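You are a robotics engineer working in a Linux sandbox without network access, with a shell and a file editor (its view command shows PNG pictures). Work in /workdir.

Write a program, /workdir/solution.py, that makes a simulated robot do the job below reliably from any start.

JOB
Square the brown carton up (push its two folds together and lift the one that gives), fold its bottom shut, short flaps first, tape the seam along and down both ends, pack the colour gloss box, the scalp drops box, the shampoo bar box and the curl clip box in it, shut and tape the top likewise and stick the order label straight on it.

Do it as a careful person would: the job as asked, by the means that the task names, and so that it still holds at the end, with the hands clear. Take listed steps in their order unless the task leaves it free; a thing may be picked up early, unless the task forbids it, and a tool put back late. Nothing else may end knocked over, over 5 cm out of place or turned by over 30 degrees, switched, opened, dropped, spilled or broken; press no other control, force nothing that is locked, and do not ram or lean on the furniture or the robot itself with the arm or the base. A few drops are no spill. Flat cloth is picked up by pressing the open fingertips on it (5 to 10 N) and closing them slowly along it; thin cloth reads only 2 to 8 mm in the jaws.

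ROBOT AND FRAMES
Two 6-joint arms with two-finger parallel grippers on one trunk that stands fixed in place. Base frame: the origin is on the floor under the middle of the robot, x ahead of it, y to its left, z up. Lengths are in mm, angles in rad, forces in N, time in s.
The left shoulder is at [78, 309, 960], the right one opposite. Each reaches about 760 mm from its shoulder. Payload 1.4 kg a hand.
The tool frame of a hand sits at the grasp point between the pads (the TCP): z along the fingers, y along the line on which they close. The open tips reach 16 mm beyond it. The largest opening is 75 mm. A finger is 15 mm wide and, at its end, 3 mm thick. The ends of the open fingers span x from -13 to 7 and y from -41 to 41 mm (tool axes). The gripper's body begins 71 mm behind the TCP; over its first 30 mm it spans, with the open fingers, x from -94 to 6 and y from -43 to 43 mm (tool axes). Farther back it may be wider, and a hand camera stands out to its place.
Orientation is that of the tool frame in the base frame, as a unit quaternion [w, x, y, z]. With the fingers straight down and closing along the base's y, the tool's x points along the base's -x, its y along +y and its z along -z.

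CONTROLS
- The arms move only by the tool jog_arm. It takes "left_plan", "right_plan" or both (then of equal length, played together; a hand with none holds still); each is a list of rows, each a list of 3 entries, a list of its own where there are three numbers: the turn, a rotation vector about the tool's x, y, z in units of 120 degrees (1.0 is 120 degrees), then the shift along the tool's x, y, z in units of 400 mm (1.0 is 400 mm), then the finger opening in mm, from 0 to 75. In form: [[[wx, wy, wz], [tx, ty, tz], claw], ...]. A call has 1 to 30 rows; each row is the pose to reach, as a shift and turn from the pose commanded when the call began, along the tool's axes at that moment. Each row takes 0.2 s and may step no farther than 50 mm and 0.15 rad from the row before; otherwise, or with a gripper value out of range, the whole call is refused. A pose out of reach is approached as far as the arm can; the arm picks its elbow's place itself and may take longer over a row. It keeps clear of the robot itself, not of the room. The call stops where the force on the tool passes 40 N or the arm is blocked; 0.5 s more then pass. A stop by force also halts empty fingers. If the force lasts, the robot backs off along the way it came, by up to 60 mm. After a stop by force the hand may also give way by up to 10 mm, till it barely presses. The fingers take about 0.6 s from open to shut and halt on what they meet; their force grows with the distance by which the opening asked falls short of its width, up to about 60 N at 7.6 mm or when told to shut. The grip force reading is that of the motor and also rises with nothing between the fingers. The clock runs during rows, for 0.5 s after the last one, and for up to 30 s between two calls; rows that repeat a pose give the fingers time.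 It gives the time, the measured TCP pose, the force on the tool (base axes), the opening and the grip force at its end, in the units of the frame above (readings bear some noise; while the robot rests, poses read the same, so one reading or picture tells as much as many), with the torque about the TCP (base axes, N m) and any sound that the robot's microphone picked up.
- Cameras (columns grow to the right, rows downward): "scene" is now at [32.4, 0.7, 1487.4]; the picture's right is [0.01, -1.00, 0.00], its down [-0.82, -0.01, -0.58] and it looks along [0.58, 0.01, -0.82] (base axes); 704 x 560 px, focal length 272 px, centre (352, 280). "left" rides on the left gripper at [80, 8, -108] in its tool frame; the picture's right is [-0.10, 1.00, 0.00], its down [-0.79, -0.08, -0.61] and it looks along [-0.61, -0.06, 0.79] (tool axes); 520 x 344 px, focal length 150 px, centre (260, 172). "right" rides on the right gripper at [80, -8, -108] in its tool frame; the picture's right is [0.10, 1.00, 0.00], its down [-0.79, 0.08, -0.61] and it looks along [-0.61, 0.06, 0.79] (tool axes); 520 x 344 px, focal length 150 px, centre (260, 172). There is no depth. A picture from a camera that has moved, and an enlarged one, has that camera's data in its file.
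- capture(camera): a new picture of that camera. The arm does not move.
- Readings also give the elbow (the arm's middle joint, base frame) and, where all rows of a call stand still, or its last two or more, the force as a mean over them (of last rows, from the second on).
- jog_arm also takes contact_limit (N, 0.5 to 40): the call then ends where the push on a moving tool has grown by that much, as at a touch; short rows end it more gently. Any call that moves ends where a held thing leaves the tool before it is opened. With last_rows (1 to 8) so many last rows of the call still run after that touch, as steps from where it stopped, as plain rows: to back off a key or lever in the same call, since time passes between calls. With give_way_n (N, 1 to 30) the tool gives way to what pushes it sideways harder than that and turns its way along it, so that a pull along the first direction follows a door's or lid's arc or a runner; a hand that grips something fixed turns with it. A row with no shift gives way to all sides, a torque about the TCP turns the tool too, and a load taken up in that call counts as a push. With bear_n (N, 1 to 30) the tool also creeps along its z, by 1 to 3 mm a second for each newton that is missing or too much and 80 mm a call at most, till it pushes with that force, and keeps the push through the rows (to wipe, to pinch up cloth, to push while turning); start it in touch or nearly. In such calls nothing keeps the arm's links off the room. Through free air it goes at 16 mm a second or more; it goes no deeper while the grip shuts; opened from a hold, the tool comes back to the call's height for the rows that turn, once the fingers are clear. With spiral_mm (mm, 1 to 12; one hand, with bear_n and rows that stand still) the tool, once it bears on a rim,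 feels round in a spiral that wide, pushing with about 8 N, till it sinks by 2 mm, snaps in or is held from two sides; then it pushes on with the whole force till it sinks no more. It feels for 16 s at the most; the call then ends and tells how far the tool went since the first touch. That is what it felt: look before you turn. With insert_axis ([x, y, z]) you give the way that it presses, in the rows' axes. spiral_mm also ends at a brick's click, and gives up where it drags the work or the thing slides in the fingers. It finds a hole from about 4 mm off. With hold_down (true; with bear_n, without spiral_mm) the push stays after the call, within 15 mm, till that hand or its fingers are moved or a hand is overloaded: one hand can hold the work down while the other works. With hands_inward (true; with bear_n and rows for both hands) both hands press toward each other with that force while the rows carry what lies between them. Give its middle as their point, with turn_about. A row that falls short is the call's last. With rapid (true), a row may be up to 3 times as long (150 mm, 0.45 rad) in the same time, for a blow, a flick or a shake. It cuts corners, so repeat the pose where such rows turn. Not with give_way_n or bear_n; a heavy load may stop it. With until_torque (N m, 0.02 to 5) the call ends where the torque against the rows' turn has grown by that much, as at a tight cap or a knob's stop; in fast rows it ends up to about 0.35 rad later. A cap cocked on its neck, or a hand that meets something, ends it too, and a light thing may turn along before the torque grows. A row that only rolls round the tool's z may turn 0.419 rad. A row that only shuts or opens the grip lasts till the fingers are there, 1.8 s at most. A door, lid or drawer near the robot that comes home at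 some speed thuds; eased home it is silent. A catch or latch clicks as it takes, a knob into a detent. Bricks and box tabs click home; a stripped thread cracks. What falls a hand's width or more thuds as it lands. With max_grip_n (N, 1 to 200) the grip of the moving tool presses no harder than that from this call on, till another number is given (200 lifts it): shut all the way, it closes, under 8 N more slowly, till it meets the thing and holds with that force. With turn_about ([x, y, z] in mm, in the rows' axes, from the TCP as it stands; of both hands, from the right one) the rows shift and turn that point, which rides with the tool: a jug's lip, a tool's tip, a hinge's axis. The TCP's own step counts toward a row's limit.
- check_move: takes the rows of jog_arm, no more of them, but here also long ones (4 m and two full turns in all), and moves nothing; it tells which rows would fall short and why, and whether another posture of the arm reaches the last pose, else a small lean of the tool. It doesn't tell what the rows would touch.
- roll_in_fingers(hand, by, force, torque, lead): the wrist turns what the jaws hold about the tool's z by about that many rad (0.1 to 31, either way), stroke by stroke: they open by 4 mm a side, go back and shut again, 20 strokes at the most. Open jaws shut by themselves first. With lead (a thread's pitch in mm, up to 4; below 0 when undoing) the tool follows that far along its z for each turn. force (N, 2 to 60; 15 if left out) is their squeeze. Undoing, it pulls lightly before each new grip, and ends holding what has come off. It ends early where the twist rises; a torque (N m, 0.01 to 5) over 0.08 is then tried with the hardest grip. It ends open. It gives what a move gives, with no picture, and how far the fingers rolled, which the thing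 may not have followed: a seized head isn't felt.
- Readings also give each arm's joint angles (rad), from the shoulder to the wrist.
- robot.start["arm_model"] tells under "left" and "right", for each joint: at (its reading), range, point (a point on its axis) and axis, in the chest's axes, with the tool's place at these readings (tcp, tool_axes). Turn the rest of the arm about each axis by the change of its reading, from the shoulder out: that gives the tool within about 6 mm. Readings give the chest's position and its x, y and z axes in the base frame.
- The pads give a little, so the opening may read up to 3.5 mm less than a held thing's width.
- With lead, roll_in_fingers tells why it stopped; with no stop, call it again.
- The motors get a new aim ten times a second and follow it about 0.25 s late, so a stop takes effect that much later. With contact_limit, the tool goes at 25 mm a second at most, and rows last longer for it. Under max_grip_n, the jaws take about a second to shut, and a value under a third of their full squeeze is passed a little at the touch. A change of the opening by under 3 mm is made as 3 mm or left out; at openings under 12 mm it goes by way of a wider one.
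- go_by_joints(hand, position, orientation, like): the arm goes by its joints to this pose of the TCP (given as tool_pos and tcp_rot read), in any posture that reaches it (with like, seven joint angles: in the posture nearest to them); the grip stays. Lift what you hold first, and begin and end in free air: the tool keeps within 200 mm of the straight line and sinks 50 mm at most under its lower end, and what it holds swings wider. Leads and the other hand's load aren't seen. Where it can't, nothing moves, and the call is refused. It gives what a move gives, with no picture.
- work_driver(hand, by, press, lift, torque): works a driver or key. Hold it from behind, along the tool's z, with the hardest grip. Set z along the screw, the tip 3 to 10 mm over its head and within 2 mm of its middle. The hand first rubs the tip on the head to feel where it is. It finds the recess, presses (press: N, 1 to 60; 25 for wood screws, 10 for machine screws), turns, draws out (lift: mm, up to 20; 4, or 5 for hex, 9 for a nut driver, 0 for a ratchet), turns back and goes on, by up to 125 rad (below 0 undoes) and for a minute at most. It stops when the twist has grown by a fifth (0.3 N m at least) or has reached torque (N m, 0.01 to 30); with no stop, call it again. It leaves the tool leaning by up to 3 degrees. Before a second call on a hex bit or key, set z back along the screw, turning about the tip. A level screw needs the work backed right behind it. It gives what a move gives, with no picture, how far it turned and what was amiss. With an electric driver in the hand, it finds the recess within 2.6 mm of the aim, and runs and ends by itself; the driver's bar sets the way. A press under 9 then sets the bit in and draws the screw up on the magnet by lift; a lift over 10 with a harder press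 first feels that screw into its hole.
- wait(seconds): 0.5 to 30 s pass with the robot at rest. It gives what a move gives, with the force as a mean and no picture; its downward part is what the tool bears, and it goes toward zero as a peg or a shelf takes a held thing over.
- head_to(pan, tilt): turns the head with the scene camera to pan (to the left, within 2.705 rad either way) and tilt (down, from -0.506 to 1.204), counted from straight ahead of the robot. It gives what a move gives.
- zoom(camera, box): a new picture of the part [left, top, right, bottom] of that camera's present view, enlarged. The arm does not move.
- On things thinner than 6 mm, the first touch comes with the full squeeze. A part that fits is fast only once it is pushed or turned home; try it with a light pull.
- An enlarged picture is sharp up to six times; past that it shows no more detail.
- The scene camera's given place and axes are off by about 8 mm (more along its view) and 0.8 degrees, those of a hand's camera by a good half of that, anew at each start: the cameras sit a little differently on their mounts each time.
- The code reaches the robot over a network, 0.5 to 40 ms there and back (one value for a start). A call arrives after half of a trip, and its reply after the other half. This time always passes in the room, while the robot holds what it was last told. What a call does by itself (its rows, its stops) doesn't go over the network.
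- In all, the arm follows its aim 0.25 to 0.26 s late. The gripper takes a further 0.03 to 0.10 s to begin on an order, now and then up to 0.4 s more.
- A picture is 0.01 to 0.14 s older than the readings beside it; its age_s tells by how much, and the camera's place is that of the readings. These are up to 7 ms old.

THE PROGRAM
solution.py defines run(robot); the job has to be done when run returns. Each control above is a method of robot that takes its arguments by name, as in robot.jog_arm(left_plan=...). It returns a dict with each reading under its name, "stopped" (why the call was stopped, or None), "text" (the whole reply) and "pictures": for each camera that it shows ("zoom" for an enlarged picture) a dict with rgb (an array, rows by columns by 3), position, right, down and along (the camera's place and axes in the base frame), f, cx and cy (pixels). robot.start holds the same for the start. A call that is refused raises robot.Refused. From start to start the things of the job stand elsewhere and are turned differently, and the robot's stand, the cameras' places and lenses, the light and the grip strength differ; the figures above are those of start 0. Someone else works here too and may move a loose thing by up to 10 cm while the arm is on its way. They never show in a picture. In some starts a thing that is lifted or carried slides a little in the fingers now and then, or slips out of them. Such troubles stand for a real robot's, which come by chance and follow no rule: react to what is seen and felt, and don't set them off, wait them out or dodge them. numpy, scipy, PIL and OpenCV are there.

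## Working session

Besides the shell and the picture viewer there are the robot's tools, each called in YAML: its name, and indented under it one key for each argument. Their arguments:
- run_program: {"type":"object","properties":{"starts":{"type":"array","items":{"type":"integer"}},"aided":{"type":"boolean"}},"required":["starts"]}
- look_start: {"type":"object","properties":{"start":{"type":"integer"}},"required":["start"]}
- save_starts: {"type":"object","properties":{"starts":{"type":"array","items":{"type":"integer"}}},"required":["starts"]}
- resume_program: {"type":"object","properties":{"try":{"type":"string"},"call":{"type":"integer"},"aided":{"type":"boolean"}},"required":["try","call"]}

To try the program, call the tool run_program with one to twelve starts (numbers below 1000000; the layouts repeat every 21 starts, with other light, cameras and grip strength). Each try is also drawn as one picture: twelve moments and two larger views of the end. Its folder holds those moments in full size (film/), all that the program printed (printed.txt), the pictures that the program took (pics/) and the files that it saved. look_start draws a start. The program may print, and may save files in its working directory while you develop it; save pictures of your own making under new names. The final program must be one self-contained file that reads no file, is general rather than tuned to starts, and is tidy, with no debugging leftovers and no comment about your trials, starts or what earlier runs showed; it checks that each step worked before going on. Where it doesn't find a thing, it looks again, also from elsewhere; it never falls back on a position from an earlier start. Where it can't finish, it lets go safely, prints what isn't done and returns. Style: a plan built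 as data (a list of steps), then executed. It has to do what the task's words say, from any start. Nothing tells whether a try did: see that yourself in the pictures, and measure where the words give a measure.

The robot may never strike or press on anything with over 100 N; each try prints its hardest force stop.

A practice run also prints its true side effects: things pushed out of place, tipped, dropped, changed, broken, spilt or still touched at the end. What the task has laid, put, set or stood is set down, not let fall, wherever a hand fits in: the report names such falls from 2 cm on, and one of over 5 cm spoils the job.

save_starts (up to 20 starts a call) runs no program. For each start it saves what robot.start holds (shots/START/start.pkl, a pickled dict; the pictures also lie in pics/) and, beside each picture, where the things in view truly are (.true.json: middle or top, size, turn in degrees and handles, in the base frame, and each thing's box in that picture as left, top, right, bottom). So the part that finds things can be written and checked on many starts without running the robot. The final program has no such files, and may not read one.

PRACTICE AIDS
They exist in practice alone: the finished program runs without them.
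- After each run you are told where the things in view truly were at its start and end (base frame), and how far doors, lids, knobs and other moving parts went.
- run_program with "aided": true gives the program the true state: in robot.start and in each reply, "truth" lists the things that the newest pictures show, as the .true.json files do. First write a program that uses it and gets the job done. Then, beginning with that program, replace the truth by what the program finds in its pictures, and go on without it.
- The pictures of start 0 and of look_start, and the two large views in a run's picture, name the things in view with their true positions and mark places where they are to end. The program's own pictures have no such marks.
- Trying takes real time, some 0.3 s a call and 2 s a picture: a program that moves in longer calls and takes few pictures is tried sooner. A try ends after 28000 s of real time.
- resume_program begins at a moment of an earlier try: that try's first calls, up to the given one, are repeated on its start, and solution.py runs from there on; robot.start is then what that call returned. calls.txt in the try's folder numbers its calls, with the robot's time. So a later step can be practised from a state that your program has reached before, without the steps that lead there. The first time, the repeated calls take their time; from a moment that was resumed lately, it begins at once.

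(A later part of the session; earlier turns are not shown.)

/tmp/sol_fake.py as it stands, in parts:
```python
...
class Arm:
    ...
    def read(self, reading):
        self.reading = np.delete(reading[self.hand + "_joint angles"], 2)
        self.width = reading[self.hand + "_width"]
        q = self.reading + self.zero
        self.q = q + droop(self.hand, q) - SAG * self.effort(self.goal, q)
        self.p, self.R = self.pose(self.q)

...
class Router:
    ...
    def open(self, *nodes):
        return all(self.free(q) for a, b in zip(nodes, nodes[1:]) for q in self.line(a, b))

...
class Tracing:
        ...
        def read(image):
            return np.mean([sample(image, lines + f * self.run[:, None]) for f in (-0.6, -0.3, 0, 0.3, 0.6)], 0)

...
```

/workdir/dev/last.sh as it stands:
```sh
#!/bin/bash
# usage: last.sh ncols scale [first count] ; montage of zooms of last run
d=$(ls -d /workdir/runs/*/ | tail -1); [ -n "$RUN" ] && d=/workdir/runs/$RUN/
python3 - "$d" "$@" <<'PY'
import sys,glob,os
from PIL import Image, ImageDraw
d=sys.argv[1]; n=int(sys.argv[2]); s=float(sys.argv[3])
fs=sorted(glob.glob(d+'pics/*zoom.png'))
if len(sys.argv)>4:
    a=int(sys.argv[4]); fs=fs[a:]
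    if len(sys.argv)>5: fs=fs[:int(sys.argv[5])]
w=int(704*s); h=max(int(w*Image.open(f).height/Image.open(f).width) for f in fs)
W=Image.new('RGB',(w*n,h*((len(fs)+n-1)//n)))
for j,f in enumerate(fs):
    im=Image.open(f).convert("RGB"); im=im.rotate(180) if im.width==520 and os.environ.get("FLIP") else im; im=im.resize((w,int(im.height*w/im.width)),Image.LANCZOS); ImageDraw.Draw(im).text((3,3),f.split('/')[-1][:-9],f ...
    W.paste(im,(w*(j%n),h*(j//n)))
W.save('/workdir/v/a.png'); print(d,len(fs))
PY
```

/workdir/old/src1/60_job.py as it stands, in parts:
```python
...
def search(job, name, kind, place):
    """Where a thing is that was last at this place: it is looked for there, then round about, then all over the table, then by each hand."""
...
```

View /workdir/v/a.png

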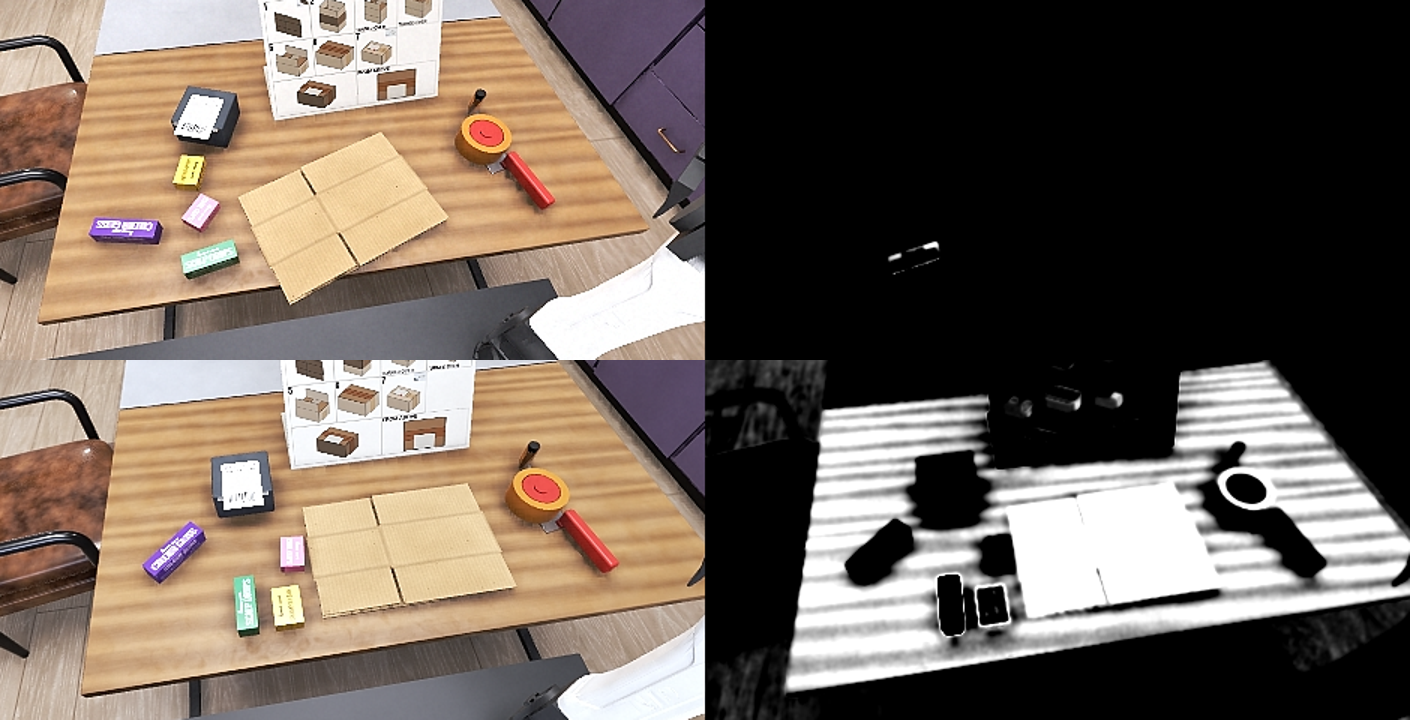

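```bash
cd /workdir && sed -n '/^2[45][0-9] /p' runs/089_start22/calls.txt | sed -n '8,17p' | cut -c1-260; echo; sed -n 52,125p runs/089_start24/out.txt | cut -c1-190 | sed 's/  */ /g'
```

```text
247 441.1 s zoom
248 448.9 s jog_arm
249 450.2 s jog_arm
250 450.9 s go_by_joints
251 453.5 s jog_arm
252 454.2 s go_by_joints
253 455.3 s jog_arm
254 456.4 s jog_arm
255 457.5 s jog_arm
256 458.2 s go_by_joints

 set #235 t=397.9 l tip=[415.8 228.7 760.6] e=[-2.9 -0.4 0.4] re=[ 0.1 0.6 -0.2] w=43.7
 free #238 t=401.9 l tip=[421.2 228.2 787.7] e=[ 2.2 -0.9 2.4] re=[-0.1 -0.4 0.1] w=55.7
 confirm [407.4 232.6 77.8] 1.14
== room done #240 t=402.8 cpu=5.0
 seen #241 [ 470.6 -258.3 747.7] psi=77.1 ang=3.2 s=[0.49, 0.5, 0.5, 0.5, 0.23, 0.18, 0.2, 0.18] moved=[-0.7 0.2] -0.2
 TRUE #241 [ 477.9 -258.1 746.5] psi=76.8 ang=2.0 up=[0. 0.1] n=8
 seen #242 [ 470.6 -258.3 747.7] psi=77.1 ang=3.2 s=[0.5, 0.5] moved=[0. 0.] 0.0
 TRUE #242 [ 477.9 -258.1 746.5] psi=76.8 ang=2.0 up=[0. 0.1] n=8
 STOP 246 stopped in row 3 (left hand): the force on the tool passed its limit at 40 N (the readings are from after the stop); the commanded pose is now the measured one
MISHAP square a hand has run into something or lost its hold # 246
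 seen #258 [ 470.8 -258.5 747.3] psi=77.3 ang=2.9 s=[0.5, 0.49, 0.5, 0.5, 0.27, 0.18, 0.2, 0.18] moved=[ 0.2 -0.2] 0.2
 TRUE #258 [ 477.9 -258. 746.5] psi=76.8 ang=2.0 up=[0. 0.1] n=4
 seen #259 [ 470.8 -258.5 747.3] psi=77.3 ang=2.9 s=[0.5, 0.5] moved=[0. 0.] 0.0
 TRUE #259 [ 477.9 -258. 746.5] psi=76.8 ang=2.0 up=[0. 0.1] n=4
 table #266 t=455.9 l tip=[ 357.7 -163.1 748.1] e=[ 0.3 -1.8 8. ] re=[-0.3 0.1 -0.3] w=0.0
 ?? #282 l e=[-0. -3.2 3.5] p=[ 365.2 -161.2 769.7] q=[1.12, 0.93, 1.55, -0.01, 1.83, -0.64] dq=[-0.1 0.2 0.4 -0.2 0.1 0. ] cmd=[-1. 3. 0. 2.5 -1.9 -0.5] apart=148 trunk=67
 press #283 t=475.8 l tip=[ 372. -171.6 758.1] e=[-1.1 -6.6 6.8] re=[-1.1 -0.5 -0.5] w=0.0
 touch #287 t=481.3 r tip=[ 433.6 -442.1 742.4] e=[ 1.6 -10.6 8.5] re=[-0.6 -0.7 -0.8] w=0.0
 lift #288 t=486.1 r tip=[ 442.1 -437.1 782.4] e=[ 7.6 -15.1 -7.5] re=[-4.1 -2.9 0.5] w=0.0
 unseen [0.19, 0.2, 0.19]
 TRUE #289 [ 481.7 -254.6 788.8] psi=79.6 ang=2.0 up=[-19.6 3.6] n=10
 STOP 290 stopped in row 16 (left hand): the force on the tool passed its limit at 50 N (the readings are from after the stop); the commanded pose is now the measured one
MISHAP square a hand has run into something or lost its hold # 290
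 seen #302 [ 515. -211. 747.2] psi=84.3 ang=2.8 s=[0.16, 0.51, 0.52, 0.52, 0.22, 0.19, 0.23, 0.28] moved=[43. 42.3] 7.0
 TRUE #302 [ 522.4 -211.5 746.6] psi=84.1 ang=2.8 up=[-0.3 -0.6] n=3
 seen #303 [ 515. -211. 747.2] psi=84.3 ang=2.8 s=[0.52, 0.51] moved=[0. 0.] 0.0
 TRUE #303 [ 522.4 -211.5 746.6] psi=84.1 ang=2.8 up=[-0.3 -0.6] n=3
lay [ 515. -211. 84.3] -> [ 505. -181. 80.] 1.0
aim 1.0 [('l', 1.0, [0.41, -0.0, -0.91], [-0.46, -0.87, -0.2]), ('r', 1.0, [0.0, 0.0, -1.0], [-1.0, 0.0, 0.0])]
 ?? #310 l e=[ 2.7 -3. 4.4] p=[526.8 -97.6 779.1] q=[0.72, 1.25, 0.74, 0.82, 1.84, 1.72] dq=[-0. -0.1 0.9 0. 0. 0.1] cmd=[ 0.1 1.7 -0.9 1.4 1.1 1. ] apart=114 trunk=96
 press #311 t=537.7 l tip=[527.5 -94.4 751.2] e=[-3. 0.1 -0.8] re=[0.2 0.5 0. ] w=0.0
 press #311 t=537.7 r tip=[ 501.9 -326. 752.3] e=[ 0.8 -0.7 2.1] re=[ 0.1 -0.1 -0.1] w=0.0
 slid #312 t=540.0 l tip=[528.9 -75. 753.4] e=[-0.4 -8.9 1.3] re=[-1.6 -0.3 -0. ] w=0.0
 slid #312 t=540.0 r tip=[ 489.7 -304.1 754.1] e=[ 6.8 -9.5 3.9] re=[-1.5 -1.2 -0.1] w=0.0
 seen #318 [ 509. -192.5 747.2] psi=80.6 ang=2.8 s=[0.5, 0.5] moved=[ 4. -11.6] 0.6
 TRUE #318 [ 516.2 -192.9 746.5] psi=80.4 ang=2.0 up=[0. 0.1] n=10
 ?? #324 l e=[-3.8 4.3 -1.9] p=[378.2 -91.3 760.3] q=[1.03, 0.82, 1.82, -0.14, 1.81, -0.67] dq=[-0.2 0.3 -0.4 -1.1 -0.1 -0. ] cmd=[-0.6 2.2 -1.3 -3.4 -1.2 -0.8] apart=186 trunk=85
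 table #325 t=565.3 l tip=[386. -98.4 747.7] e=[-4.1 3.3 7.8] re=[ 1. 0.5 -0.1] w=0.0
 press #338 t=580.9 l tip=[ 402.9 -102.4 747.9] e=[-2.9 2.1 -2.7] re=[ 0.2 0.6 -0. ] w=0.0
 touch #342 t=586.4 r tip=[ 483.6 -363.3 741.3] e=[3.5 3.7 7.2] re=[ 1. -0.3 -0.3] w=0.0
 lift #343 t=591.1 r tip=[ 483.7 -343.6 800.1] e=[ 2. 12.9 9. ] re=[ 2.7 0.2 -0. ] w=0.0
 seen #344 [ 512.7 -166.9 750.5] psi=76.3 ang=5.4 s=[0.44, 0.44, 0.44] moved=[ 2.8 20.3] -4.3
 TRUE #344 [ 526. -169.1 746.5] psi=76.9 ang=2.0 up=[0. 0.1] n=10
MISHAP square the fold does not lift # 344
 seen #356 [ 518.9 -170.4 747.7] psi=77.8 ang=3.2 s=[0.5, 0.5, 0.5, 0.5, 0.21, 0.16, 0.25, 0.29] moved=[ 6.2 -3.4] 1.5
 TRUE #356 [ 523.7 -169.6 747.8] psi=75.9 ang=3.2 up=[-0.2 -0.1] n=2
 seen #357 [ 518.4 -170.2 747.7] psi=77.7 ang=3.2 s=[0.5, 0.5] moved=[-0.5 0.2] -0.1
 TRUE #357 [ 523.5 -169.6 747.8] psi=75.7 ang=3.2 up=[-0.2 -0.1] n=2
 table #364 t=631.0 l tip=[403.6 -72.7 747.3] e=[-0.7 1.1 7.3] re=[-0. -0.1 -0. ] w=0.0
 press #376 t=645.2 l tip=[419.3 -79. 749.4] e=[-0.7 -1.7 -1. ] re=[-0.5 -0.2 -0.4] w=0.3
 touch #380 t=650.8 r tip=[ 482.6 -355.1 741.3] e=[ 1.8 -11.5 7.4] re=[-1.1 -0.2 -0.5] w=0.0
 lift #381 t=655.6 r tip=[ 491.3 -341.5 794.3] e=[ 8. -8.1 4. ] re=[-1.7 -2.1 -0. ] w=0.0
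 unseen [0.3, 0.3, 0.27]
 TRUE #382 [ 535.7 -165. 776. ] psi=76.7 ang=20.6 up=[-3.1 0.8] n=10
 over #384 t=666.5 r tip=[ 532.4 -126.9 824.3] e=[ 4.1 -1.2 9.1] re=[ 0.5 -0.9 0.1] w=0.0
 seen #388 [550.8 -92.9 818.5] psi=77.2 ang=91.3 s=[0.51, 0.51, 0.1, 0.3, 0.23, 0.31, 0.5, 0.51] moved=[17.1 6.7] -0.6
 TRUE #388 [555.7 -93.1 818.7] psi=77.1 ang=91.1 up=[0.1 0. ] n=11
== square done #388 t=680.0 cpu=49.4
 seen #389 [550.8 -92.9 818.5] psi=77.2 ang=91.3 s=[0.5, 0.5] moved=[0. 0.] 0.0
 TRUE #389 [555.7 -93.1 818.7] psi=77.1 ang=91.1 up=[0.1 0. ] n=11
hold left (-50, 40, 1) [ 429.2 -120. 105. ] 0.89
 clamped #397 t=704.4 l tip=[481.4 -35.1 911.2] e=[ 1.8 -0.9 6.5] re=[-0.1 -1.4 -0.2] w=3.1
 led #398 t=709.6 l tip=[492.5 -55.3 958.5] e=[-0.3 4.6 -5. ] re=[ 1.2 -0.2 0.5] w=2.8
 set #400 t=712.2 l tip=[493.2 -62.1 946.3] e=[ 0.5 -1.9 1.5] re=[-0.3 -0.2 0. ] w=2.8
 seen #403 [ 426.8 -116.6 864. ] psi=104.4 ang=87.5 s=[0.47, 0.47, 0.33] moved=[-2.4 3.4] -0.6
 TRUE #403 [ 431.5 -116.5 864. ] psi=104.8 ang=86.8 up=[-0. -0.] n=11
== stand done #403 t=714.7 cpu=7.4
 seen #404 [ 426.8 -116.6 864. ] psi=104.4 ang=87.5 s=[0.47, 0.47] moved=[0. 0.] 0.0
 TRUE #404 [ 431.5 -116.5 864. ] psi=104.8 ang=86.8 up=[-0. -0.] n=11
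aim 0.52 [('l', np.float64(0.64), [-0.0, -0.41, -0.91], [0.0, 0.91, -0.41]), ('r', 0.58, [0.0, 0.41, -0.91], [-0.0, -0.91, -0.41])]
aim 0.52 [('l', np.float64(0.64), [-0.0, -0.41, -0.91], [0.0, 0.91, -0.41]), ('r', 0.58, [0.0, 0.41, -0.91], [-0.0, -0.91, -0.41])]
fold {'left': (('left', -1), 0.0), 'right': (('right', -1), 0.0)}
 seen #411 [ 428.2 -116.8 864. ] psi=103.9 ang=88.1 s=[0.46, 0.45] moved=[ 1.4 -0.2] -0.5
 TRUE #411 [ 431.5 -116.5 864. ] psi=104.8 ang=86.8 up=[0. 0.] n=11
```

```bash
cd /workdir && cat > /tmp/pin.py <<'EOF'
import re,glob,sys
for f in sorted(glob.glob('/workdir/runs/0[789]*_start*/out.txt')):
    if f[14:17]<(sys.argv[1] if len(sys.argv)>1 else '080'): continue
    L=open(f).read().split('\n')
    for i,l in enumerate(L):
        if l.strip().startswith('table #'):
            g=lambda l,k:[float(x) for x in re.search(k+r'=\[([^\]]*)\]',l).group(1).split()]
            t=g(l,'tip'); out=f"{f[14:-8]} table z={t[2]-740:.1f} "
            for m in L[i+1:i+14]:
                s=m.strip()
                if s.startswith('table #'): break
                if s.startswith('press #'): out+=f"press dz={g(m,'tip')[2]-t[2]:.1f} e={g(m,' e')[:2]} "
                if s.startswith('touch #'): out+=f"touch e={g(m,' e')} "
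                if s.startswith('lift #'): out+=f"lift ey={g(m,' e')[1]} "
                if s.startswith('TRUE'): out+=re.search(r'ang=\S+',m).group(0)+' '+re.search(r'up=\[[^\]]*\]',m).group(0).replace('  ',' ')+' '
                if s.startswith(('MISHAP','==')): out+=s[:12]; break
            print(out)
EOF
python3 /tmp/pin.py 084
```

```text
086_start13 table z=2.4 press dz=3.6 e=[-0.5, -1.2] touch e=[-0.5, -9.5, 5.9] lift ey=-6.3 ang=19.9 up=[-2.3 0.8] MISHAP squar
086_start13 table z=2.5 press dz=2.7 e=[-0.8, -0.8] touch e=[-0.4, -8.8, 5.4] lift ey=-5.5 ang=23.0 up=[-0.6 0.1] ang=91.1 up=[ 0.1 -0. ] == square do
086_start2 table z=4.3 press dz=4.2 e=[-0.8, -0.7] touch e=[2.6, -8.2, 3.4] lift ey=-2.6 ang=23.3 up=[-1. -0.1] ang=90.7 up=[-0. 0.] == square do
086_start6 table z=3.7 press dz=5.0 e=[0.9, -1.9] touch e=[1.3, -8.4, 7.3] lift ey=-8.8 ang=16.3 up=[-3.6 0.8] MISHAP squar
086_start8 table z=5.8 press dz=3.4 e=[-0.9, -0.9] touch e=[1.1, -9.3, 4.2] lift ey=-5.7 ang=21.1 up=[-2.6 0.2] MISHAP squar
087_start1 table z=3.8 press dz=4.4 e=[0.9, -1.8] touch e=[-1.6, -9.7, 3.5] lift ey=-5.4 ang=20.6 up=[-2.2 0.6] ang=91.1 up=[ 0.1 -0. ] == square do
087_start13 table z=3.6 press dz=3.5 e=[-1.3, -1.5] touch e=[0.8, -9.4, 5.4] lift ey=-9.0 ang=21.3 up=[-0.9 0.2] ang=90.7 up=[0.1 0.1] == square do
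087_start2 table z=5.7 press dz=4.5 e=[-0.2, -1.9] touch e=[-0.9, -9.1, 8.0] lift ey=7.7 ang=2.0 up=[0. 0.1] MISHAP squar
087_start2 table z=5.6 press dz=4.4 e=[1.0, -0.1] touch e=[1.6, -9.5, 7.9] lift ey=-6.8 ang=21.1 up=[-0.7 0.2] ang=91.0 up=[0.1 0. ] == square do
087_start6 table z=4.8 press dz=4.0 e=[-0.5, -2.0] touch e=[-0.4, -7.7, 7.0] lift ey=-6.1 ang=20.9 up=[-1.4 0.4] ang=91.1 up=[0.1 0. ] == square do
087_start8 table z=6.3 press dz=4.4 e=[-0.3, -1.7] touch e=[0.9, -9.0, 4.2] lift ey=-6.0 ang=20.1 up=[-3.  0.2] ang=91.1 up=[-0. 0.] == square do
089_start22 table z=5.7 press dz=2.0 e=[-2.0, -0.2] touch e=[5.3, 1.1, 5.8] lift ey=10.6 ang=2.0 up=[0. 0.1] MISHAP squar
089_start22 table z=5.4 press dz=1.1 e=[-4.0, 1.0] touch e=[5.0, -0.9, 5.8] lift ey=12.8 ang=2.0 up=[0. 0.1] MISHAP squar
089_start23 table z=4.0 press dz=9.3 e=[3.2, -5.1] touch e=[-0.4, -9.9, 4.7] lift ey=-13.5 ang=2.0 up=[-21.9  5.4] ang=2.0 up=[0. 0.1] MISHAP squar
089_start23 table z=4.7 press dz=4.7 e=[1.6, 0.5] touch e=[2.0, -7.6, 3.3] lift ey=-4.9 ang=20.7 up=[-2.9 -0.2] ang=90.7 up=[0.1 0. ] == square do
089_start24 table z=8.1 press dz=10.0 e=[-1.1, -6.6] touch e=[1.6, -10.6, 8.5] lift ey=-15.1 ang=2.0 up=[-19.6  3.6] MISHAP squar
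089_start24 table z=7.7 press dz=0.2 e=[-2.9, 2.1] touch e=[3.5, 3.7, 7.2] lift ey=12.9 ang=2.0 up=[0. 0.1] MISHAP squar
089_start24 table z=7.3 press dz=2.1 e=[-0.7, -1.7] touch e=[1.8, -11.5, 7.4] lift ey=-8.1 ang=20.6 up=[-3.1 0.8] ang=91.1 up=[0.1 0. ] == square do
089_start25 table z=4.7 press dz=1.2 e=[-2.2, 4.0] touch e=[3.1, 1.7, 6.0] lift ey=13.4 ang=2.0 up=[0. 0.1] MISHAP squar
089_start25 table z=5.2 press dz=3.0 e=[0.3, -2.6] touch e=[-0.4, -9.9, 5.8] lift ey=-8.6 ang=21.9 up=[-0. 0.] ang=91.1 up=[0.1 0. ] == square do
089_start26 table z=7.4 press dz=4.7 e=[-1.9, -2.9] touch e=[1.8, -6.7, 5.8] lift ey=-5.6 ang=19.3 up=[-3.3 0.8] ang=90.9 up=[0. 0.1] == square do
089_start27 table z=4.1 press dz=4.6 e=[0.9, -2.6] touch e=[0.5, -8.6, 7.7] lift ey=-8.5 ang=17.7 up=[-3.7 1.2] ang=90.9 up=[0.1 0.1] == square do
089_start29 table z=6.1 press dz=3.1 e=[-1.3, -1.4] touch e=[3.6, -9.6, 4.3] lift ey=-7.8 ang=20.9 up=[-1.8 0.2] ang=91.1 up=[-0.  0.1] == square do
089_start30 table z=6.5 press dz=5.5 e=[1.0, -3.0] touch e=[0.2, -7.9, 4.7] lift ey=-7.3 ang=19.8 up=[-2.9 0.9] ang=91.0 up=[0.1 0. ] == square do
089_start31 table z=4.4 press dz=4.9 e=[1.1, 1.0] touch e=[-1.1, -10.8, 6.0] lift ey=-11.3 ang=19.6 up=[-3.6 0.9] ang=91.2 up=[ 0. -0.] == square do
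```

```bash
cd /workdir && sed -n 126,162p runs/089_start24/out.txt | cut -c1-170 | sed 's/  */ /g'; echo; echo 31; sed -n 88,123p runs/089_start31/out.txt | cut -c1-190 | sed 's/  */ /g; s/np.float64//g' | grep -v TEXT
```

```text
 near #414 t=738.8 l tip=[396.5 11. 957.2] e=[-0.1 2.5 0.9] re=[ 0.4 0. -0. ] w=0.0
 near #414 t=738.8 r tip=[ 456.8 -242. 953.6] e=[-2.7 0.2 -2.7] re=[-0.2 1.1 -0.2] w=0.0
 trace 1 f=1.0 lag=-2 l a=9 e=[-2. -1. 1.] r a=9 e=[-0. 0. -4.]
 trace 2 f=0.9 lag=-10 l a=18 e=[-1. -3. 1.] r a=18 e=[-3. 6. -4.]
 trace 3 f=0.5 lag=5 l a=27 e=[-3. 3. 4.] r a=27 e=[-2. -1. -1.]
 trace 4 f=0.7 lag=11 l a=36 e=[0. 3. 4.] r a=36 e=[ 3. -5. 2.]
 trace 4 f=1.1 lag=2 l a=36 e=[ 0. -3. 4.] r a=36 e=[ 5. -0. 2.]
 trace 5 f=1.2 lag=8 l a=45 e=[ 0. -2. 6.] r a=45 e=[ 6. -2. 3.]
 trace 5 f=1.5 lag=7 l a=45 e=[-1. -2. 6.] r a=45 e=[ 6. -2. 3.]
 trace 5 f=1.8 lag=6 l a=45 e=[-0. -1. 5.] r a=45 e=[ 6. -2. 2.]
 trace 5 f=2.0 lag=-10 l a=45 e=[-1. -2. -3.] r a=45 e=[-2. 3. -7.]
 trace 6 f=1.6 lag=-9 l a=54 e=[-4. -4. -7.] r a=54 e=[ 4. 2. -2.]
 trace 7 f=1.2 lag=-3 l a=63 e=[-3. 1. -7.] r a=63 e=[ 9. -2. 1.]
 trace 8 f=1.1 lag=2 l a=72 e=[-4. 2. -2.] r a=72 e=[13. -6. 1.]
 trace 9 f=1.2 lag=8 l a=81 e=[-3. 5. 2.] r a=81 e=[15. -8. 4.]
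 trace 9 f=1.5 lag=7 l a=81 e=[-3. 5. 2.] r a=81 e=[14. -9. 3.]
 trace 9 f=1.8 lag=8 l a=81 e=[-4. 4. 2.] r a=81 e=[14. -8. 4.]
 trace 9 f=2.1 lag=8 l a=81 e=[-4. 4. 1.] r a=81 e=[14. -8. 4.]
 trace 9 f=2.4 lag=6 l a=81 e=[-4. 4. 0.] r a=81 e=[14. -8. 3.]
 trace 10 f=2.7 lag=8 l a=90 e=[-7. 8. -1.] r a=90 e=[19. -4. 10.]
 trace 10 f=3.0 lag=9 l a=90 e=[-6. 9. 0.] r a=90 e=[17. -4. 9.]
 trace 10 f=3.4 lag=8 l a=90 e=[-6. 8. -1.] r a=90 e=[17. -4. 9.]
 trace 10 f=3.5 lag=7 l a=90 e=[-6. 8. -1.] r a=90 e=[17. -4. 8.]
 trace 10 f=3.5 lag=7 l a=90 e=[-6. 9. -1.] r a=90 e=[17. -3. 8.]
 trace 10 f=3.5 lag=7 l a=90 e=[-7. 8. -1.] r a=90 e=[17. -3. 8.]
 trace 10 f=3.5 lag=7 l a=90 e=[-7. 8. -1.] r a=90 e=[17. -4. 8.]
 trace 10 f=3.5 lag=7 l a=90 e=[-7. 8. -1.] r a=90 e=[17. -4. 8.]
 trace 10 f=3.5 lag=7 l a=90 e=[-7. 8. -1.] r a=90 e=[17. -4. 8.]
 trace 10 f=3.5 lag=7 l a=90 e=[-7. 8. -2.] r a=90 e=[17. -4. 9.]
 seen #455 [ 616.6 -334.2 864. ] psi=86.7 ang=91.9 fb=-10 rb=54 bb=47 s=[0.15, 0.24, 0.23, 0.23, 0.23, 0.2, 0.3, 0.43, 0.35, 0.4] moved=[ 188.4 -217.3] -17.2
 TRUE #455 [ 428.8 -203.6 864. ] psi=65.5 ang=91.9 up=[-0. 0.] n=3
MISHAP short the short flaps do not stay down # 455
 seen #469 [ 617. -329.3 864. ] psi=86.7 ang=89.3 fb=-10 rb=54 bb=47 s=[0.29, 0.35, 0.4, 0.37] moved=[0.3 4.9] 0.1
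 TRUE #469 [ 428.8 -203.8 864. ] psi=67.9 ang=89.3 up=[-0. 0.] n=3
hold right (0, -10, -1) [ 429.2 -140. 105. ] 0.61
 clamped #476 t=870.3 r tip=[ 668.5 -331.1 930.3] e=[-1.8 -0.6 -3.9] re=[ 0.1 0.2 -0.2] w=0.0
MISHAP short the flap is not in the fingers # 476

31
 set #246 t=457.4 l tip=[474.9 -71. 950.9] e=[ 2. -1.5 6. ] re=[-0.6 -0.9 -0. ] w=2.9
 ?? set #246 l e=[ 2. -1.5 6. ] p=[472.1 -60.9 963. ] q=[0.64, 0.69, 1.07, 0.78, 1.16, -0.55] dq=[-0. 0.4 0.3 0.3 -0. 0. ] cmd=[ 0.2 1.8 1.5 -0.5 0.6 0.8] apart=367 trunk=148
 seen #249 [ 414.2 -122.8 864. ] psi=105.4 ang=84.5 s=[0.47, 0.47, 0.31] moved=[4.6 7.2] 0.4
 TRUE #249 [ 406.5 -117.5 864. ] psi=105.9 ang=84.9 up=[-0. 0.] n=11
== stand done #249 t=460.4 cpu=6.7
 seen #250 [ 414.5 -122.8 864. ] psi=105.2 ang=84.7 s=[0.47, 0.47] moved=[ 0.3 -0. ] -0.2
 TRUE #250 [ 406.5 -117.5 864. ] psi=105.9 ang=84.9 up=[-0. 0.] n=11
aim 0.51 [('l', (0.64), [-0.0, -0.41, -0.91], [0.0, 0.91, -0.41]), ('r', (0.64), [0.0, 0.41, -0.91], [-0.0, -0.91, -0.41])]
aim 0.51 [('l', (0.64), [-0.0, -0.41, -0.91], [0.0, 0.91, -0.41]), ('r', (0.64), [0.0, 0.41, -0.91], [-0.0, -0.91, -0.41])]
fold {'left': (('left', -1), 0.0), 'right': (('right', -1), 0.0)}
 seen #257 [ 414. -122.9 864. ] psi=105.4 ang=84.4 s=[0.48, 0.48] moved=[-0.5 -0.1] 0.2
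 TRUE #257 [ 406.5 -117.5 864. ] psi=105.9 ang=84.9 up=[-0. 0.] n=11
 near #260 t=484.5 l tip=[380.3 1.1 957.5] e=[-0.1 -0.6 1.2] re=[ 0. -0.1 -0. ] w=0.0
 near #260 t=484.5 r tip=[ 447.7 -247.2 956.1] e=[ 0.2 0.3 -0.2] re=[-0.1 0.1 -0. ] w=0.0
 trace 1 f=1.0 lag=-2 l a=9 e=[-0. -2. 2.] r a=9 e=[1. 1. 0.]
 trace 2 f=0.9 lag=1 l a=18 e=[ 0. -0. 2.] r a=18 e=[ 2. -0. 1.]
 trace 3 f=1.0 lag=9 l a=27 e=[ 2. 4. -1.] r a=27 e=[ 3. -6. 1.]
 trace 3 f=1.3 lag=3 l a=27 e=[2. 0. 1.] r a=27 e=[ 3. -4. -2.]
 trace 4 f=1.5 lag=4 l a=36 e=[ 1. -2. 2.] r a=36 e=[ 0. -6. -0.]
 trace 5 f=1.6 lag=2 l a=45 e=[ 2. -2. 1.] r a=45 e=[ 1. -5. -0.]
 trace 6 f=1.7 lag=3 l a=54 e=[ 2. -3. 1.] r a=54 e=[ 1. -5. 1.]
 trace 7 f=1.8 lag=4 l a=63 e=[2. 2. 1.] r a=63 e=[ 1. -8. -2.]
 trace 8 f=2.0 lag=6 l a=72 e=[3. 8. 3.] r a=72 e=[ 1. -12. -2.]
 trace 12 f=0.9 lag=-38 l a=108 e=[-12. -1. -22.] r a=108 e=[-17. 1. -19.]
 trace 13 f=0.5 lag=-31 l a=117 e=[ -9. -4. -21.] r a=117 e=[-12. 4. -18.]
 trace 14 f=0.5 lag=-21 l a=126 e=[ -8. -7. -23.] r a=126 e=[-10. 9. -15.]
 trace 15 f=0.5 lag=-22 l a=135 e=[-12. -5. -31.] r a=135 e=[-12. 11. -16.]
 trace 16 f=0.5 lag=-10 l a=144 e=[-12. -9. -27.] r a=144 e=[-12. 11. -16.]
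 trace 17 f=0.5 lag=-1 l a=148 e=[-10. -11. -25.] r a=148 e=[-12. 12. -12.]
 trace 18 f=0.5 lag=-1 l a=148 e=[-10. -11. -25.] r a=148 e=[-11. 12. -12.]
MISHAP short the arms are in each other's way # 283
```

```bash
cd /workdir && ls runs/089_start24/film; sed -n '/^4[0-5][0-9] /p' runs/089_start24/calls.txt | awk '{printf "%s:%s:%s ", $1,$2,substr($4,1,4)}'; python3 - <<'EOF'
import json
for l in open('/workdir/runs/089_start24/truth.jsonl'):
    r=json.loads(l)
    if 400<r['n']<470: print(r['n'],r['args'],[(t['name'][13:],t.get('now'),t['centre']) for t in r['truth'] if t['name'].startswith('brown') and ('bottom' in t['name'] or 'wall' in t['name'])])
EOF
```

```text
00_0s.png
01_33s.png
02_72s.png
03_97s.png
04_141s.png
05_216s.png
06_317s.png
07_440s.png
08_624s.png
09_737s.png
10_881s.png
11_981s.png
400:712.2:jog_ 401:713.4:jog_ 402:714.7:jog_ 403:714.7:zoom 404:717.0:zoom 405:729.0:jog_ 406:730.4:jog_ 407:731.1:go_b 408:731.8:go_b 409:732.9:jog_ 410:734.1:jog_ 411:734.1:zoom 412:736.6:jog_ 413:737.7:jog_ 414:738.8:jog_ 415:740.4:jog_ 416:741.5:jog_ 417:742.6:jog_ 418:743.8:jog_ 419:744.7:jog_ 420:745.8:jog_ 421:746.7:jog_ 422:747.7:jog_ 423:748.7:jog_ 424:749.8:jog_ 425:751.1:jog_ 426:752.3:jog_ 427:753.4:jog_ 428:754.3:jog_ 429:755.2:jog_ 430:756.2:jog_ 431:757.1:jog_ 432:758.2:jog_ 433:759.1:jog_ 434:760.1:jog_ 435:761.0:jog_ 436:761.9:jog_ 437:762.8:jog_ 438:763.8:jog_ 439:764.7:jog_ 440:765.6:jog_ 441:766.5:jog_ 442:772.0:wait 443:774.0:jog_ 444:774.9:jog_ 445:776.0:jog_ 446:777.1:jog_ 447:783.3:jog_ 448:784.9:jog_ 449:785.6:go_b 450:786.3:go_b 451:786.3:zoom 452:799.6:jog_ 453:800.3:go_b 454:801.1:go_b 455:801.1:zoom 456:831.8:go_b 457:832.5:go_b 458:833.9:jog_ 459:835.0:jog_ 403 {'camera': 'scene', 'box': [252, 201, 487, 387]} [('back bottom flap', 1.0, [506.0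, -101.0, 950.0]), ('left bottom flap', -0.5, [403.0, -8.0, 946.0]), ('back wall', 93.2, [507.0, -101.0, 864.0]), ('front bottom flap', -0.0, [356.0, -132.0, 950.0]), ('left wall', 86.8, [403.0, -8.0, 864.0]), ('right bottom flap', 0.8, [460.0, -224.0, 946.0]), ('right wall', 86.8, [460.0, -225.0, 864.0])]
404 {'camera': 'scene', 'box': [251, 202, 486, 389]} [('back bottom flap', 1.0, [506.0, -101.0, 950.0]), ('left bottom flap', -0.5, [403.0, -8.0, 946.0]), ('back wall', 93.2, [507.0, -101.0, 864.0]), ('front bottom flap', -0.0, [356.0, -132.0, 950.0]), ('left wall', 86.8, [403.0, -8.0, 864.0]), ('right bottom flap', 0.8, [460.0, -224.0, 946.0]), ('right wall', 86.8, [460.0, -225.0, 864.0])]
411 {'camera': 'scene', 'box': [251, 202, 486, 389]} [('left bottom flap', -0.5, [403.0, -8.0, 946.0]), ('right bottom flap', 0.8, [460.0, -224.0, 946.0]), ('left wall', 86.8, [403.0, -8.0, 864.0]), ('right wall', 86.8, [460.0, -225.0, 864.0]), ('front bottom flap', -0.0, [356.0, -132.0, 950.0]), ('back bottom flap', 1.0, [506.0, -101.0, 950.0]), ('back wall', 93.2, [507.0, -101.0, 864.0])]
451 {'camera': 'scene', 'box': [251, 202, 485, 388]} [('front bottom flap', -1.4, [357.0, -175.0, 950.0])]
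455 {'camera': 'scene', 'box': [154, 125, 583, 466]} [('front bottom flap', -1.4, [357.0, -175.0, 950.0])]
465 {'camera': 'scene', 'box': [327, 154, 527, 314]} [('front bottom flap', -1.4, [357.0, -175.0, 950.0])]
469 {'camera': 'scene', 'box': [243, 88, 611, 380]} [('front bottom flap', -1.4, [357.0, -175.0, 950.0])]
```

```bash
cd /workdir && ls runs/089_start24/pics/*zoom.png | tail -14 | xargs -n1 basename | tr '\n' ' '; n=$(ls runs/089_start24/pics/*zoom.png | wc -l); RUN=089_start24 dev/last.sh 3 0.7 $((n-8)) 3
```

```text
425_zoom.png 432_zoom.png 433_zoom.png 448_zoom.png 449_zoom.png 456_zoom.png 498_zoom.png 502_zoom.png 513_zoom.png 517_zoom.png 537_zoom.png 541_zoom.png 561_zoom.png 565_zoom.png /workdir/runs/089_start24/ 3
```

View /workdir/v/a.png

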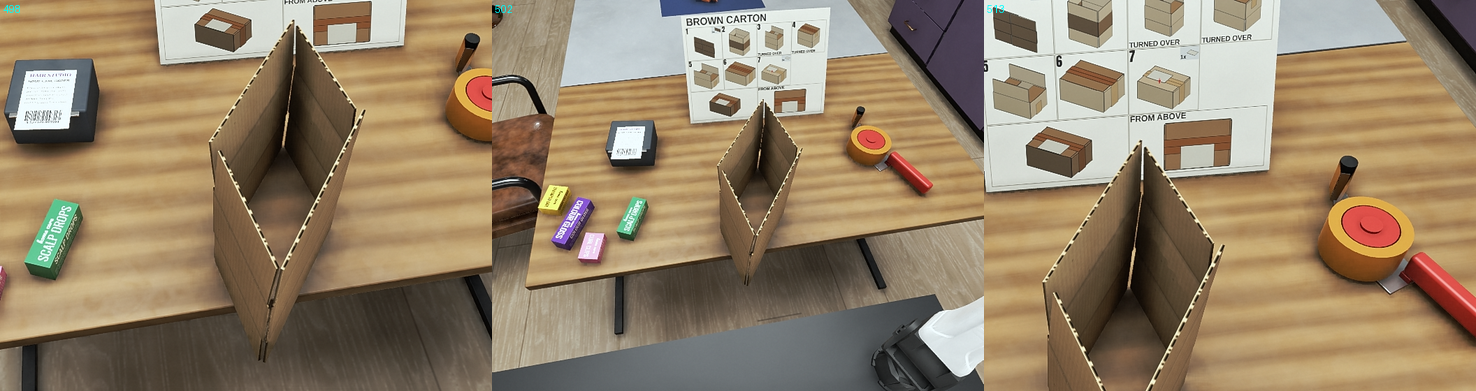

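```bash
cd /workdir && f() { sed -n "$2p" runs/089_start$1/out.txt | sed 's/  */ /g; s/np.float64//g' | cut -c1-${3:-150}; }; echo 29-long; f 29 139,166 140; echo ...; f 29 167,330 | grep -v "trace\|near\|aim\|no route\|??" | cut -c1-130 | head -24
```

```text
29-long
 trace 10 f=1.2 lag=1 l a=0 e=[-2. -1. -0.] r a=90 e=[ 1. -1. 0.]
 trace 11 f=1.3 lag=1 l a=0 e=[-1. -0. -0.] r a=90 e=[-1. -1. 1.]
 trace 12 f=1.3 lag=1 l a=0 e=[-1. 0. -2.] r a=90 e=[-0. -1. 0.]
 no route left [(0, 17), (1, 176)] 3 10 [1.26, 0.55, 1.83, -0.17, 2.13, -0.6] [-1.17, 0.17, 1.57, 1.39, 1.57, -0.12]
 seen #304 [ 434.1 -135.3 864. ] psi=101.8 ang=87.2 rb=89 bb=53 lb=89 s=[0.54, 0.54, 0.55, 0.54, 0.55] moved=[-1.4 -2.3] -1.5
 TRUE #304 [ 435.7 -142.6 864. ] psi=101.6 ang=87.5 up=[-0. -0.] n=3
aim 0.75 [('l', (0.81), [0.54, -0.68, -0.5], [0.24, 0.69, -0.68]), ('r', (0.75), [0.21, -0.0, -0.98], [-0.49, 0.87, -0.1])]
aim 0.49 [('l', (0.49), [0.06, -0.86, -0.5], [-0.47, 0.42, -0.78]), ('r', 1.0, [0.21, -0.0, -0.98], [-0.98, -0.0, -0.21])]
aim 0.75 [('l', (0.81), [0.54, -0.68, -0.5], [0.24, 0.69, -0.68]), ('r', (0.75), [0.21, -0.0, -0.98], [-0.49, 0.87, -0.1])]
fold {'left': (('front', -1), 0.0), 'right': (('back', -1), 0.0)}
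 seen #315 [ 434.1 -135.3 864. ] psi=101.8 ang=87.2 rb=89 bb=53 lb=89 s=[0.51, 0.51] moved=[0. 0.] 0.0
 TRUE #315 [ 435.5 -142.5 864. ] psi=101.7 ang=87.5 bb=53 rb=89 lb=92 up=[ 0. -0.] n=11
 near #316 t=640.1 l tip=[ 346.7 -152.3 965. ] e=[1.1 0.6 0. ] re=[-0. -0.2 0.2] w=0.0
 near #316 t=640.1 r tip=[ 522.8 -123.7 898.5] e=[-0.1 -0.4 -0.4] re=[ 0. 0.1 -0.2] w=0.0
 trace 1 f=1.0 lag=7 l a=8 e=[-4. -3. 1.] r a=0 e=[ 2. 0. -1.]
 trace 1 f=1.3 lag=6 l a=8 e=[-3. -4. 1.] r a=0 e=[ 1. 1. -2.]
 trace 2 f=1.5 lag=9 l a=17 e=[-5. -7. 2.] r a=0 e=[ 2. -0. -2.]
 trace 2 f=1.9 lag=8 l a=17 e=[-5. -6. 2.] r a=0 e=[ 1. -0. 0.]
 trace 2 f=2.2 lag=4 l a=17 e=[-2. -3. 2.] r a=0 e=[ 1. -0. -1.]
 trace 3 f=2.3 lag=-53 l a=26 e=[26. 17. 0.] r a=0 e=[-29. -7. -3.]
 trace 4 f=0.5 lag=-22 l a=35 e=[14. 9. 3.] r a=0 e=[-13. -3. -3.]
 trace 5 f=0.5 lag=-9 l a=44 e=[9. 6. 7.] r a=0 e=[-9. -2. 1.]
 trace 6 f=0.5 lag=-1 l a=53 e=[7. 4. 9.] r a=0 e=[-6. -1. -0.]
 trace 7 f=0.5 lag=4 l a=62 e=[ 9. 2. 13.] r a=0 e=[-6. -2. 2.]
 trace 8 f=0.7 lag=10 l a=71 e=[ 9. 1. 15.] r a=0 e=[-6. -1. 0.]
 trace 8 f=1.1 lag=7 l a=71 e=[ 8. 0. 12.] r a=0 e=[-6. -1. -1.]
 trace 8 f=1.3 lag=5 l a=71 e=[ 7. 0. 10.] r a=0 e=[-6. -2. -1.]
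 trace 9 f=1.5 lag=9 l a=80 e=[12. 2. 12.] r a=0 e=[-2. -1. 4.]
...
 seen #348 [ 383.7 -147.2 864. ] psi=94.8 ang=87.6 fb=33 rb=89 bb=43 lb=89 s=[0.29, 0.48, 0.48, 0.48, 0.47] moved=[-50.4 -11.9] -7
 TRUE #348 [ 386.7 -154.4 862.1] psi=94.7 ang=87.9 rb=88 fb=39 up=[-2.3 -0.2] n=5
fold {'left': (('front', -1), 0.0), 'right': (('back', -1), 0.0)}
 seen #357 [ 383. -145.8 864. ] psi=94.8 ang=86.2 fb=33 rb=89 bb=43 lb=89 s=[0.48, 0.49] moved=[-0.7 1.3] -0.0
 TRUE #357 [ 386.4 -154.5 861.5] psi=94.7 ang=87.9 fb=39 bb=42 rb=88 lb=92 up=[-1.9 0.1] n=11
 seen #378 [ 374.8 -149.1 864. ] psi=94.4 ang=87.8 fb=42 rb=89 bb=44 lb=89 s=[0.49, 0.49, 0.49, 0.48, 0.49] moved=[-8.2 -3.2] -0.4
 TRUE #378 [ 377.6 -156.7 861.5] psi=94.3 ang=88.1 rb=89 fb=52 up=[-2.6 0.1] n=5
fold {'left': (('front', -1), 0.0), 'right': (('back', -1), 0.0)}
 seen #388 [ 373.8 -147.7 864. ] psi=94.4 ang=86.4 fb=42 rb=89 bb=44 lb=89 s=[0.47, 0.47] moved=[-1. 1.3] -0.0
 TRUE #388 [ 377.5 -156.5 861.3] psi=94.3 ang=88.1 fb=52 bb=42 rb=89 lb=92 up=[-2.2 0. ] n=11
 seen #409 [ 368.5 -149.5 864. ] psi=94.4 ang=87.0 fb=41 rb=89 bb=44 lb=89 s=[0.47, 0.47, 0.47, 0.47, 0.47] moved=[-5.3 -1.8] 0.0
 TRUE #409 [ 371.6 -157.6 861.3] psi=94.3 ang=87.4 rb=89 fb=52 up=[-2.4 -0. ] n=5
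fold {'left': (('front', -1), 0.0), 'right': (('back', -1), 0.0)}
 seen #419 [ 368.4 -148.4 864. ] psi=94.4 ang=86.1 fb=41 rb=89 bb=44 lb=89 s=[0.56, 0.56] moved=[-0.1 1.1] 0.0
 TRUE #419 [ 371.5 -157.5 861.1] psi=94.4 ang=87.4 fb=52 bb=42 lb=92 rb=89 up=[-2.3 -0. ] n=11
MISHAP long the long flaps do not fold # 434
 seen #449 [ 366. -150.1 864. ] psi=94.6 ang=87.9 fb=41 rb=89 bb=44 lb=89 s=[0.48, 0.47, 0.48, 0.48, 0.48] moved=[-2.4 -1.7] 0.2
 TRUE #449 [ 368.8 -157.4 861.3] psi=94.6 ang=88.2 rb=89 fb=53 up=[-2.4 -0.1] n=5
fold {'left': (('front', -1), 0.0), 'right': (('back', -1), 0.0)}
 seen #459 [ 365.8 -149.2 864. ] psi=94.6 ang=87.0 fb=41 rb=89 bb=44 lb=89 s=[0.56, 0.56] moved=[-0.2 0.9] -0.0
 TRUE #459 [ 368.8 -157.5 861.1] psi=94.5 ang=88.2 fb=53 bb=42 lb=92 rb=89 up=[-2.3 -0. ] n=11
 seen #480 [ 364.1 -149.9 864. ] psi=94.6 ang=87.1 fb=41 rb=89 bb=45 lb=89 s=[0.47, 0.47, 0.47, 0.47, 0.47] moved=[-1.7 -0.7] 0.1
 TRUE #480 [ 366.7 -157.6 861.7] psi=94.7 ang=87.6 rb=89 fb=53 up=[-2.8 -0.3] n=5
fold {'left': (('front', -1), 0.0), 'right': (('back', -1), 0.0)}
```

```bash
cd /workdir && g() { awk "/== $2 done/{p=1} p{print}" runs/089_start$1/out.txt | sed 's/  */ /g; s/np.float64//g'; }; echo 29; g 29 tape3 | grep -v "trace\|near\|^aim\|no route\|??\|lower\|confirm\|free\|lift\| set \|down" | cut -c1-140 | head -24; echo 30; g 30 colour | grep -v "near\|^aim\|no route" | cut -c1-150 | head -22
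```

```text
29
== tape3 done #1612 t=3329.5 cpu=17.2
 seen #1613 [ 446.1 -137. 789.8] psi=-74.1 ang=90.2 fb=90 ft=90 rb=90 rt=90 bb=90 bt=90 lb=90 lt=90 s=[0.49, 0.49, 0.41, 0.49] moved=[0. 0.]
 TRUE #1613 [ 447. -143.9 790. ] psi=-73.9 ang=90.2 lt=90 lb=90 bt=90 ft=90 bb=90 up=[-0. -0.] n=9
 seen #1628 [ 433.7 -142.3 789.8] psi=-33.9 ang=90.2 fb=90 ft=90 rb=90 rt=90 bb=90 bt=90 lb=90 lt=90 s=[0.53, 0.53] moved=[-0.6 -2.3] -1.9
 TRUE #1628 [ 434.5 -149.5 790. ] psi=-34.1 ang=90.2 lt=90 lb=90 ft=90 bt=90 fb=90 bb=90 rt=90 up=[-0. -0.] n=11
 seen #1645 [ 425.9 -154.5 789.8] psi=43.4 ang=90.3 fb=90 ft=90 rb=90 rt=90 bb=90 bt=90 lb=90 lt=90 s=[0.51, 0.51] moved=[ -8.4 -14.5] -14.6
 TRUE #1645 [ 426.5 -161.7 790. ] psi=43.2 ang=90.2 ft=90 fb=90 lt=90 lb=90 bt=90 rt=90 bb=90 up=[-0. 0.] n=11
 seen #1658 [ 456.7 -133.3 789.8] psi=98.2 ang=90.2 fb=90 ft=90 rb=90 rt=90 bb=90 bt=90 lb=90 lt=90 s=[0.36, 0.53] moved=[22.4 6.7] -6.8
 TRUE #1658 [ 457.5 -140.5 790. ] psi=98.4 ang=90.2 rt=90 lt=90 lb=90 bt=90 ft=90 bb=90 up=[-0. -0.] n=11
 shut #1672 t=3439.3 r tip=[ 478.9 -599.5 749.3] e=[-1.1 0. -1.7] re=[0.3 0.3 0.2] w=21.8
 shut #1679 t=3455.1 l tip=[440. -50.5 843.9] e=[-5.5 7.3 3.7] re=[1.5 1.5 0. ] w=39.6
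 seen #1680 [ 457. -132.8 789.8] psi=98.4 ang=90.3 fb=90 ft=90 rb=90 rt=90 bb=90 bt=50 lb=90 lt=90 s=[0.51, 0.51, 0.43, 0.52] moved=[0.3 0.5
 TRUE #1680 [ 457.7 -140.5 790. ] psi=98.3 ang=90.2 lt=90 bt=90 ft=90 lb=90 bb=90 fb=90 up=[ 0. -0.] n=10
MISHAP tape4 the long flaps do not shut # 1680
 reseat [0. 0. 1.2] [ 0.2 0.9 -0.1] 0.73
 true ([500.0, -559.0, 822.0], 38.0, 0) est [ 503.7 -559.1 822.2] was [ 503.5 -559.3 822.5]
 seen #1706 [ 456.7 -132.8 789.8] psi=98.4 ang=90.9 fb=90 ft=90 rb=90 rt=90 bb=90 bt=50 lb=90 lt=90 s=[0.5, 0.5, 0.41, 0.5] moved=[-0.3 -0. 
 TRUE #1706 [ 457.6 -137.4 789.9] psi=96.4 ang=90.9 up=[-0.1 -0. ] n=2
 seen #1710 [ 456.8 -132.8 789.8] psi=98.5 ang=90.6 fb=90 ft=68 rb=90 rt=90 bb=90 bt=8 lb=90 lt=90 s=[0.5, 0.5, 0.51, 0.43, 0.45] moved=[0. 
 TRUE #1710 [ 457.6 -137.6 789.9] psi=96.3 ang=90.6 up=[-0.1 -0. ] n=2
fold {'left': (('back', 1), 0.0), 'right': (('front', 1), 0.0)}
 seen #1720 [ 455.5 -130.6 789.8] psi=98.6 ang=91.1 fb=90 ft=68 rb=90 rt=90 bb=90 bt=8 lb=90 lt=90 s=[0.43, 0.19] moved=[-1.2 2.1] 0.1
 TRUE #1720 [ 457.7 -140.6 790. ] psi=98.4 ang=90.2 ft=90 bt=90 fb=90 rt=90 lt=90 lb=90 up=[0. 0.] n=11
 seen #1746 [ 444.3 -132.9 789.8] psi=95.1 ang=90.3 fb=90 ft=68 rb=90 rt=90 bb=90 bt=9 lb=90 lt=86 s=[0.5, 0.51, 0.54, 0.51, 0.48] moved=[-1
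30
== colour done #947 t=1747.4 cpu=11.7
 seen #948 [413.1 -73.3 789.8] psi=-75.4 ang=92.1 fb=90 ft=3 rb=90 bb=90 bt=71 lb=90 s=[0.55, 0.55] moved=[-2. 0.6] 0.0
 TRUE #948 [423.2 -73.3 790. ] psi=-74.6 ang=92.2 lb=90 bb=90 fb=90 up=[0. 0.] n=11
 confirm [446. 93.8 -90.6] 1.06
carry scalp drops box left [ 0. 30. 19.] [0.0, 0.0, -1.0] [446. 93.8 -90.6] -> [ 459.5 206.7 -103.1]
 !! reach left 0.0
 confirm [444.4 102. -87.3 -0.3] 0.86
 down #960 t=1769.4 l tip=[474.6 97.3 775.8] e=[ 0.3 -5.4 15.1] re=[-2.4 0.1 0.1] w=60.5
 ?? down #960 l e=[ 0.3 -5.4 15.1] p=[474.6 98. 791.8] q=[0.39, 1.13, 0.86, 1.13, 1.53, 0.44] dq=[ 0.2 1.5 0.4 -1.1 2.2 0.1] cmd=[-0.4 4.4 2.4 -4.2 4.
MISHAP scalp the fingers do not get round the scalp drops box # 960
 seen #975 [741.6 218.2 789.8] psi=-92.7 ang=92.1 fb=90 ft=13 rb=90 rt=7 bb=90 bt=12 lb=90 lt=-14 s=[0.11, 0.13, 0.16, 0.41] moved=[328.5 291.5] -17.2
 TRUE #975 [539.4 -19.8 884.7] psi=-55.6 ang=92.1 up=[13.2 3.3] n=2
MISHAP scalp no way to turn the carton # 975
 seen #993 [860.3 520.3 789.8] psi=-76.7 ang=92.1 fb=90 ft=19 rb=90 rt=7 bb=90 bt=14 lb=90 lt=-13 s=[0.25, 0.26, 0.36, 0.38, 0.34, 0.5] moved=[118.7 3
 TRUE #993 [490.9 -40.1 829.7] psi=-27.6 ang=92.1 up=[ -8.6 -16.7] n=5
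MISHAP scalp no way to turn the carton # 993
 seen #1007 [635.2 489.5 789.8] psi=-84.3 ang=92.1 fb=90 ft=92 rb=90 rt=48 bb=90 bt=48 lb=90 lt=69 s=[0.37, 0.34, 0.37, 0.43] moved=[-225.1 -30.8] -7.
 TRUE #1007 [513.9 5. 888.8] psi=-28.1 ang=92.1 up=[9.5 5.9] n=2
MISHAP scalp no way to turn the carton # 1007
```

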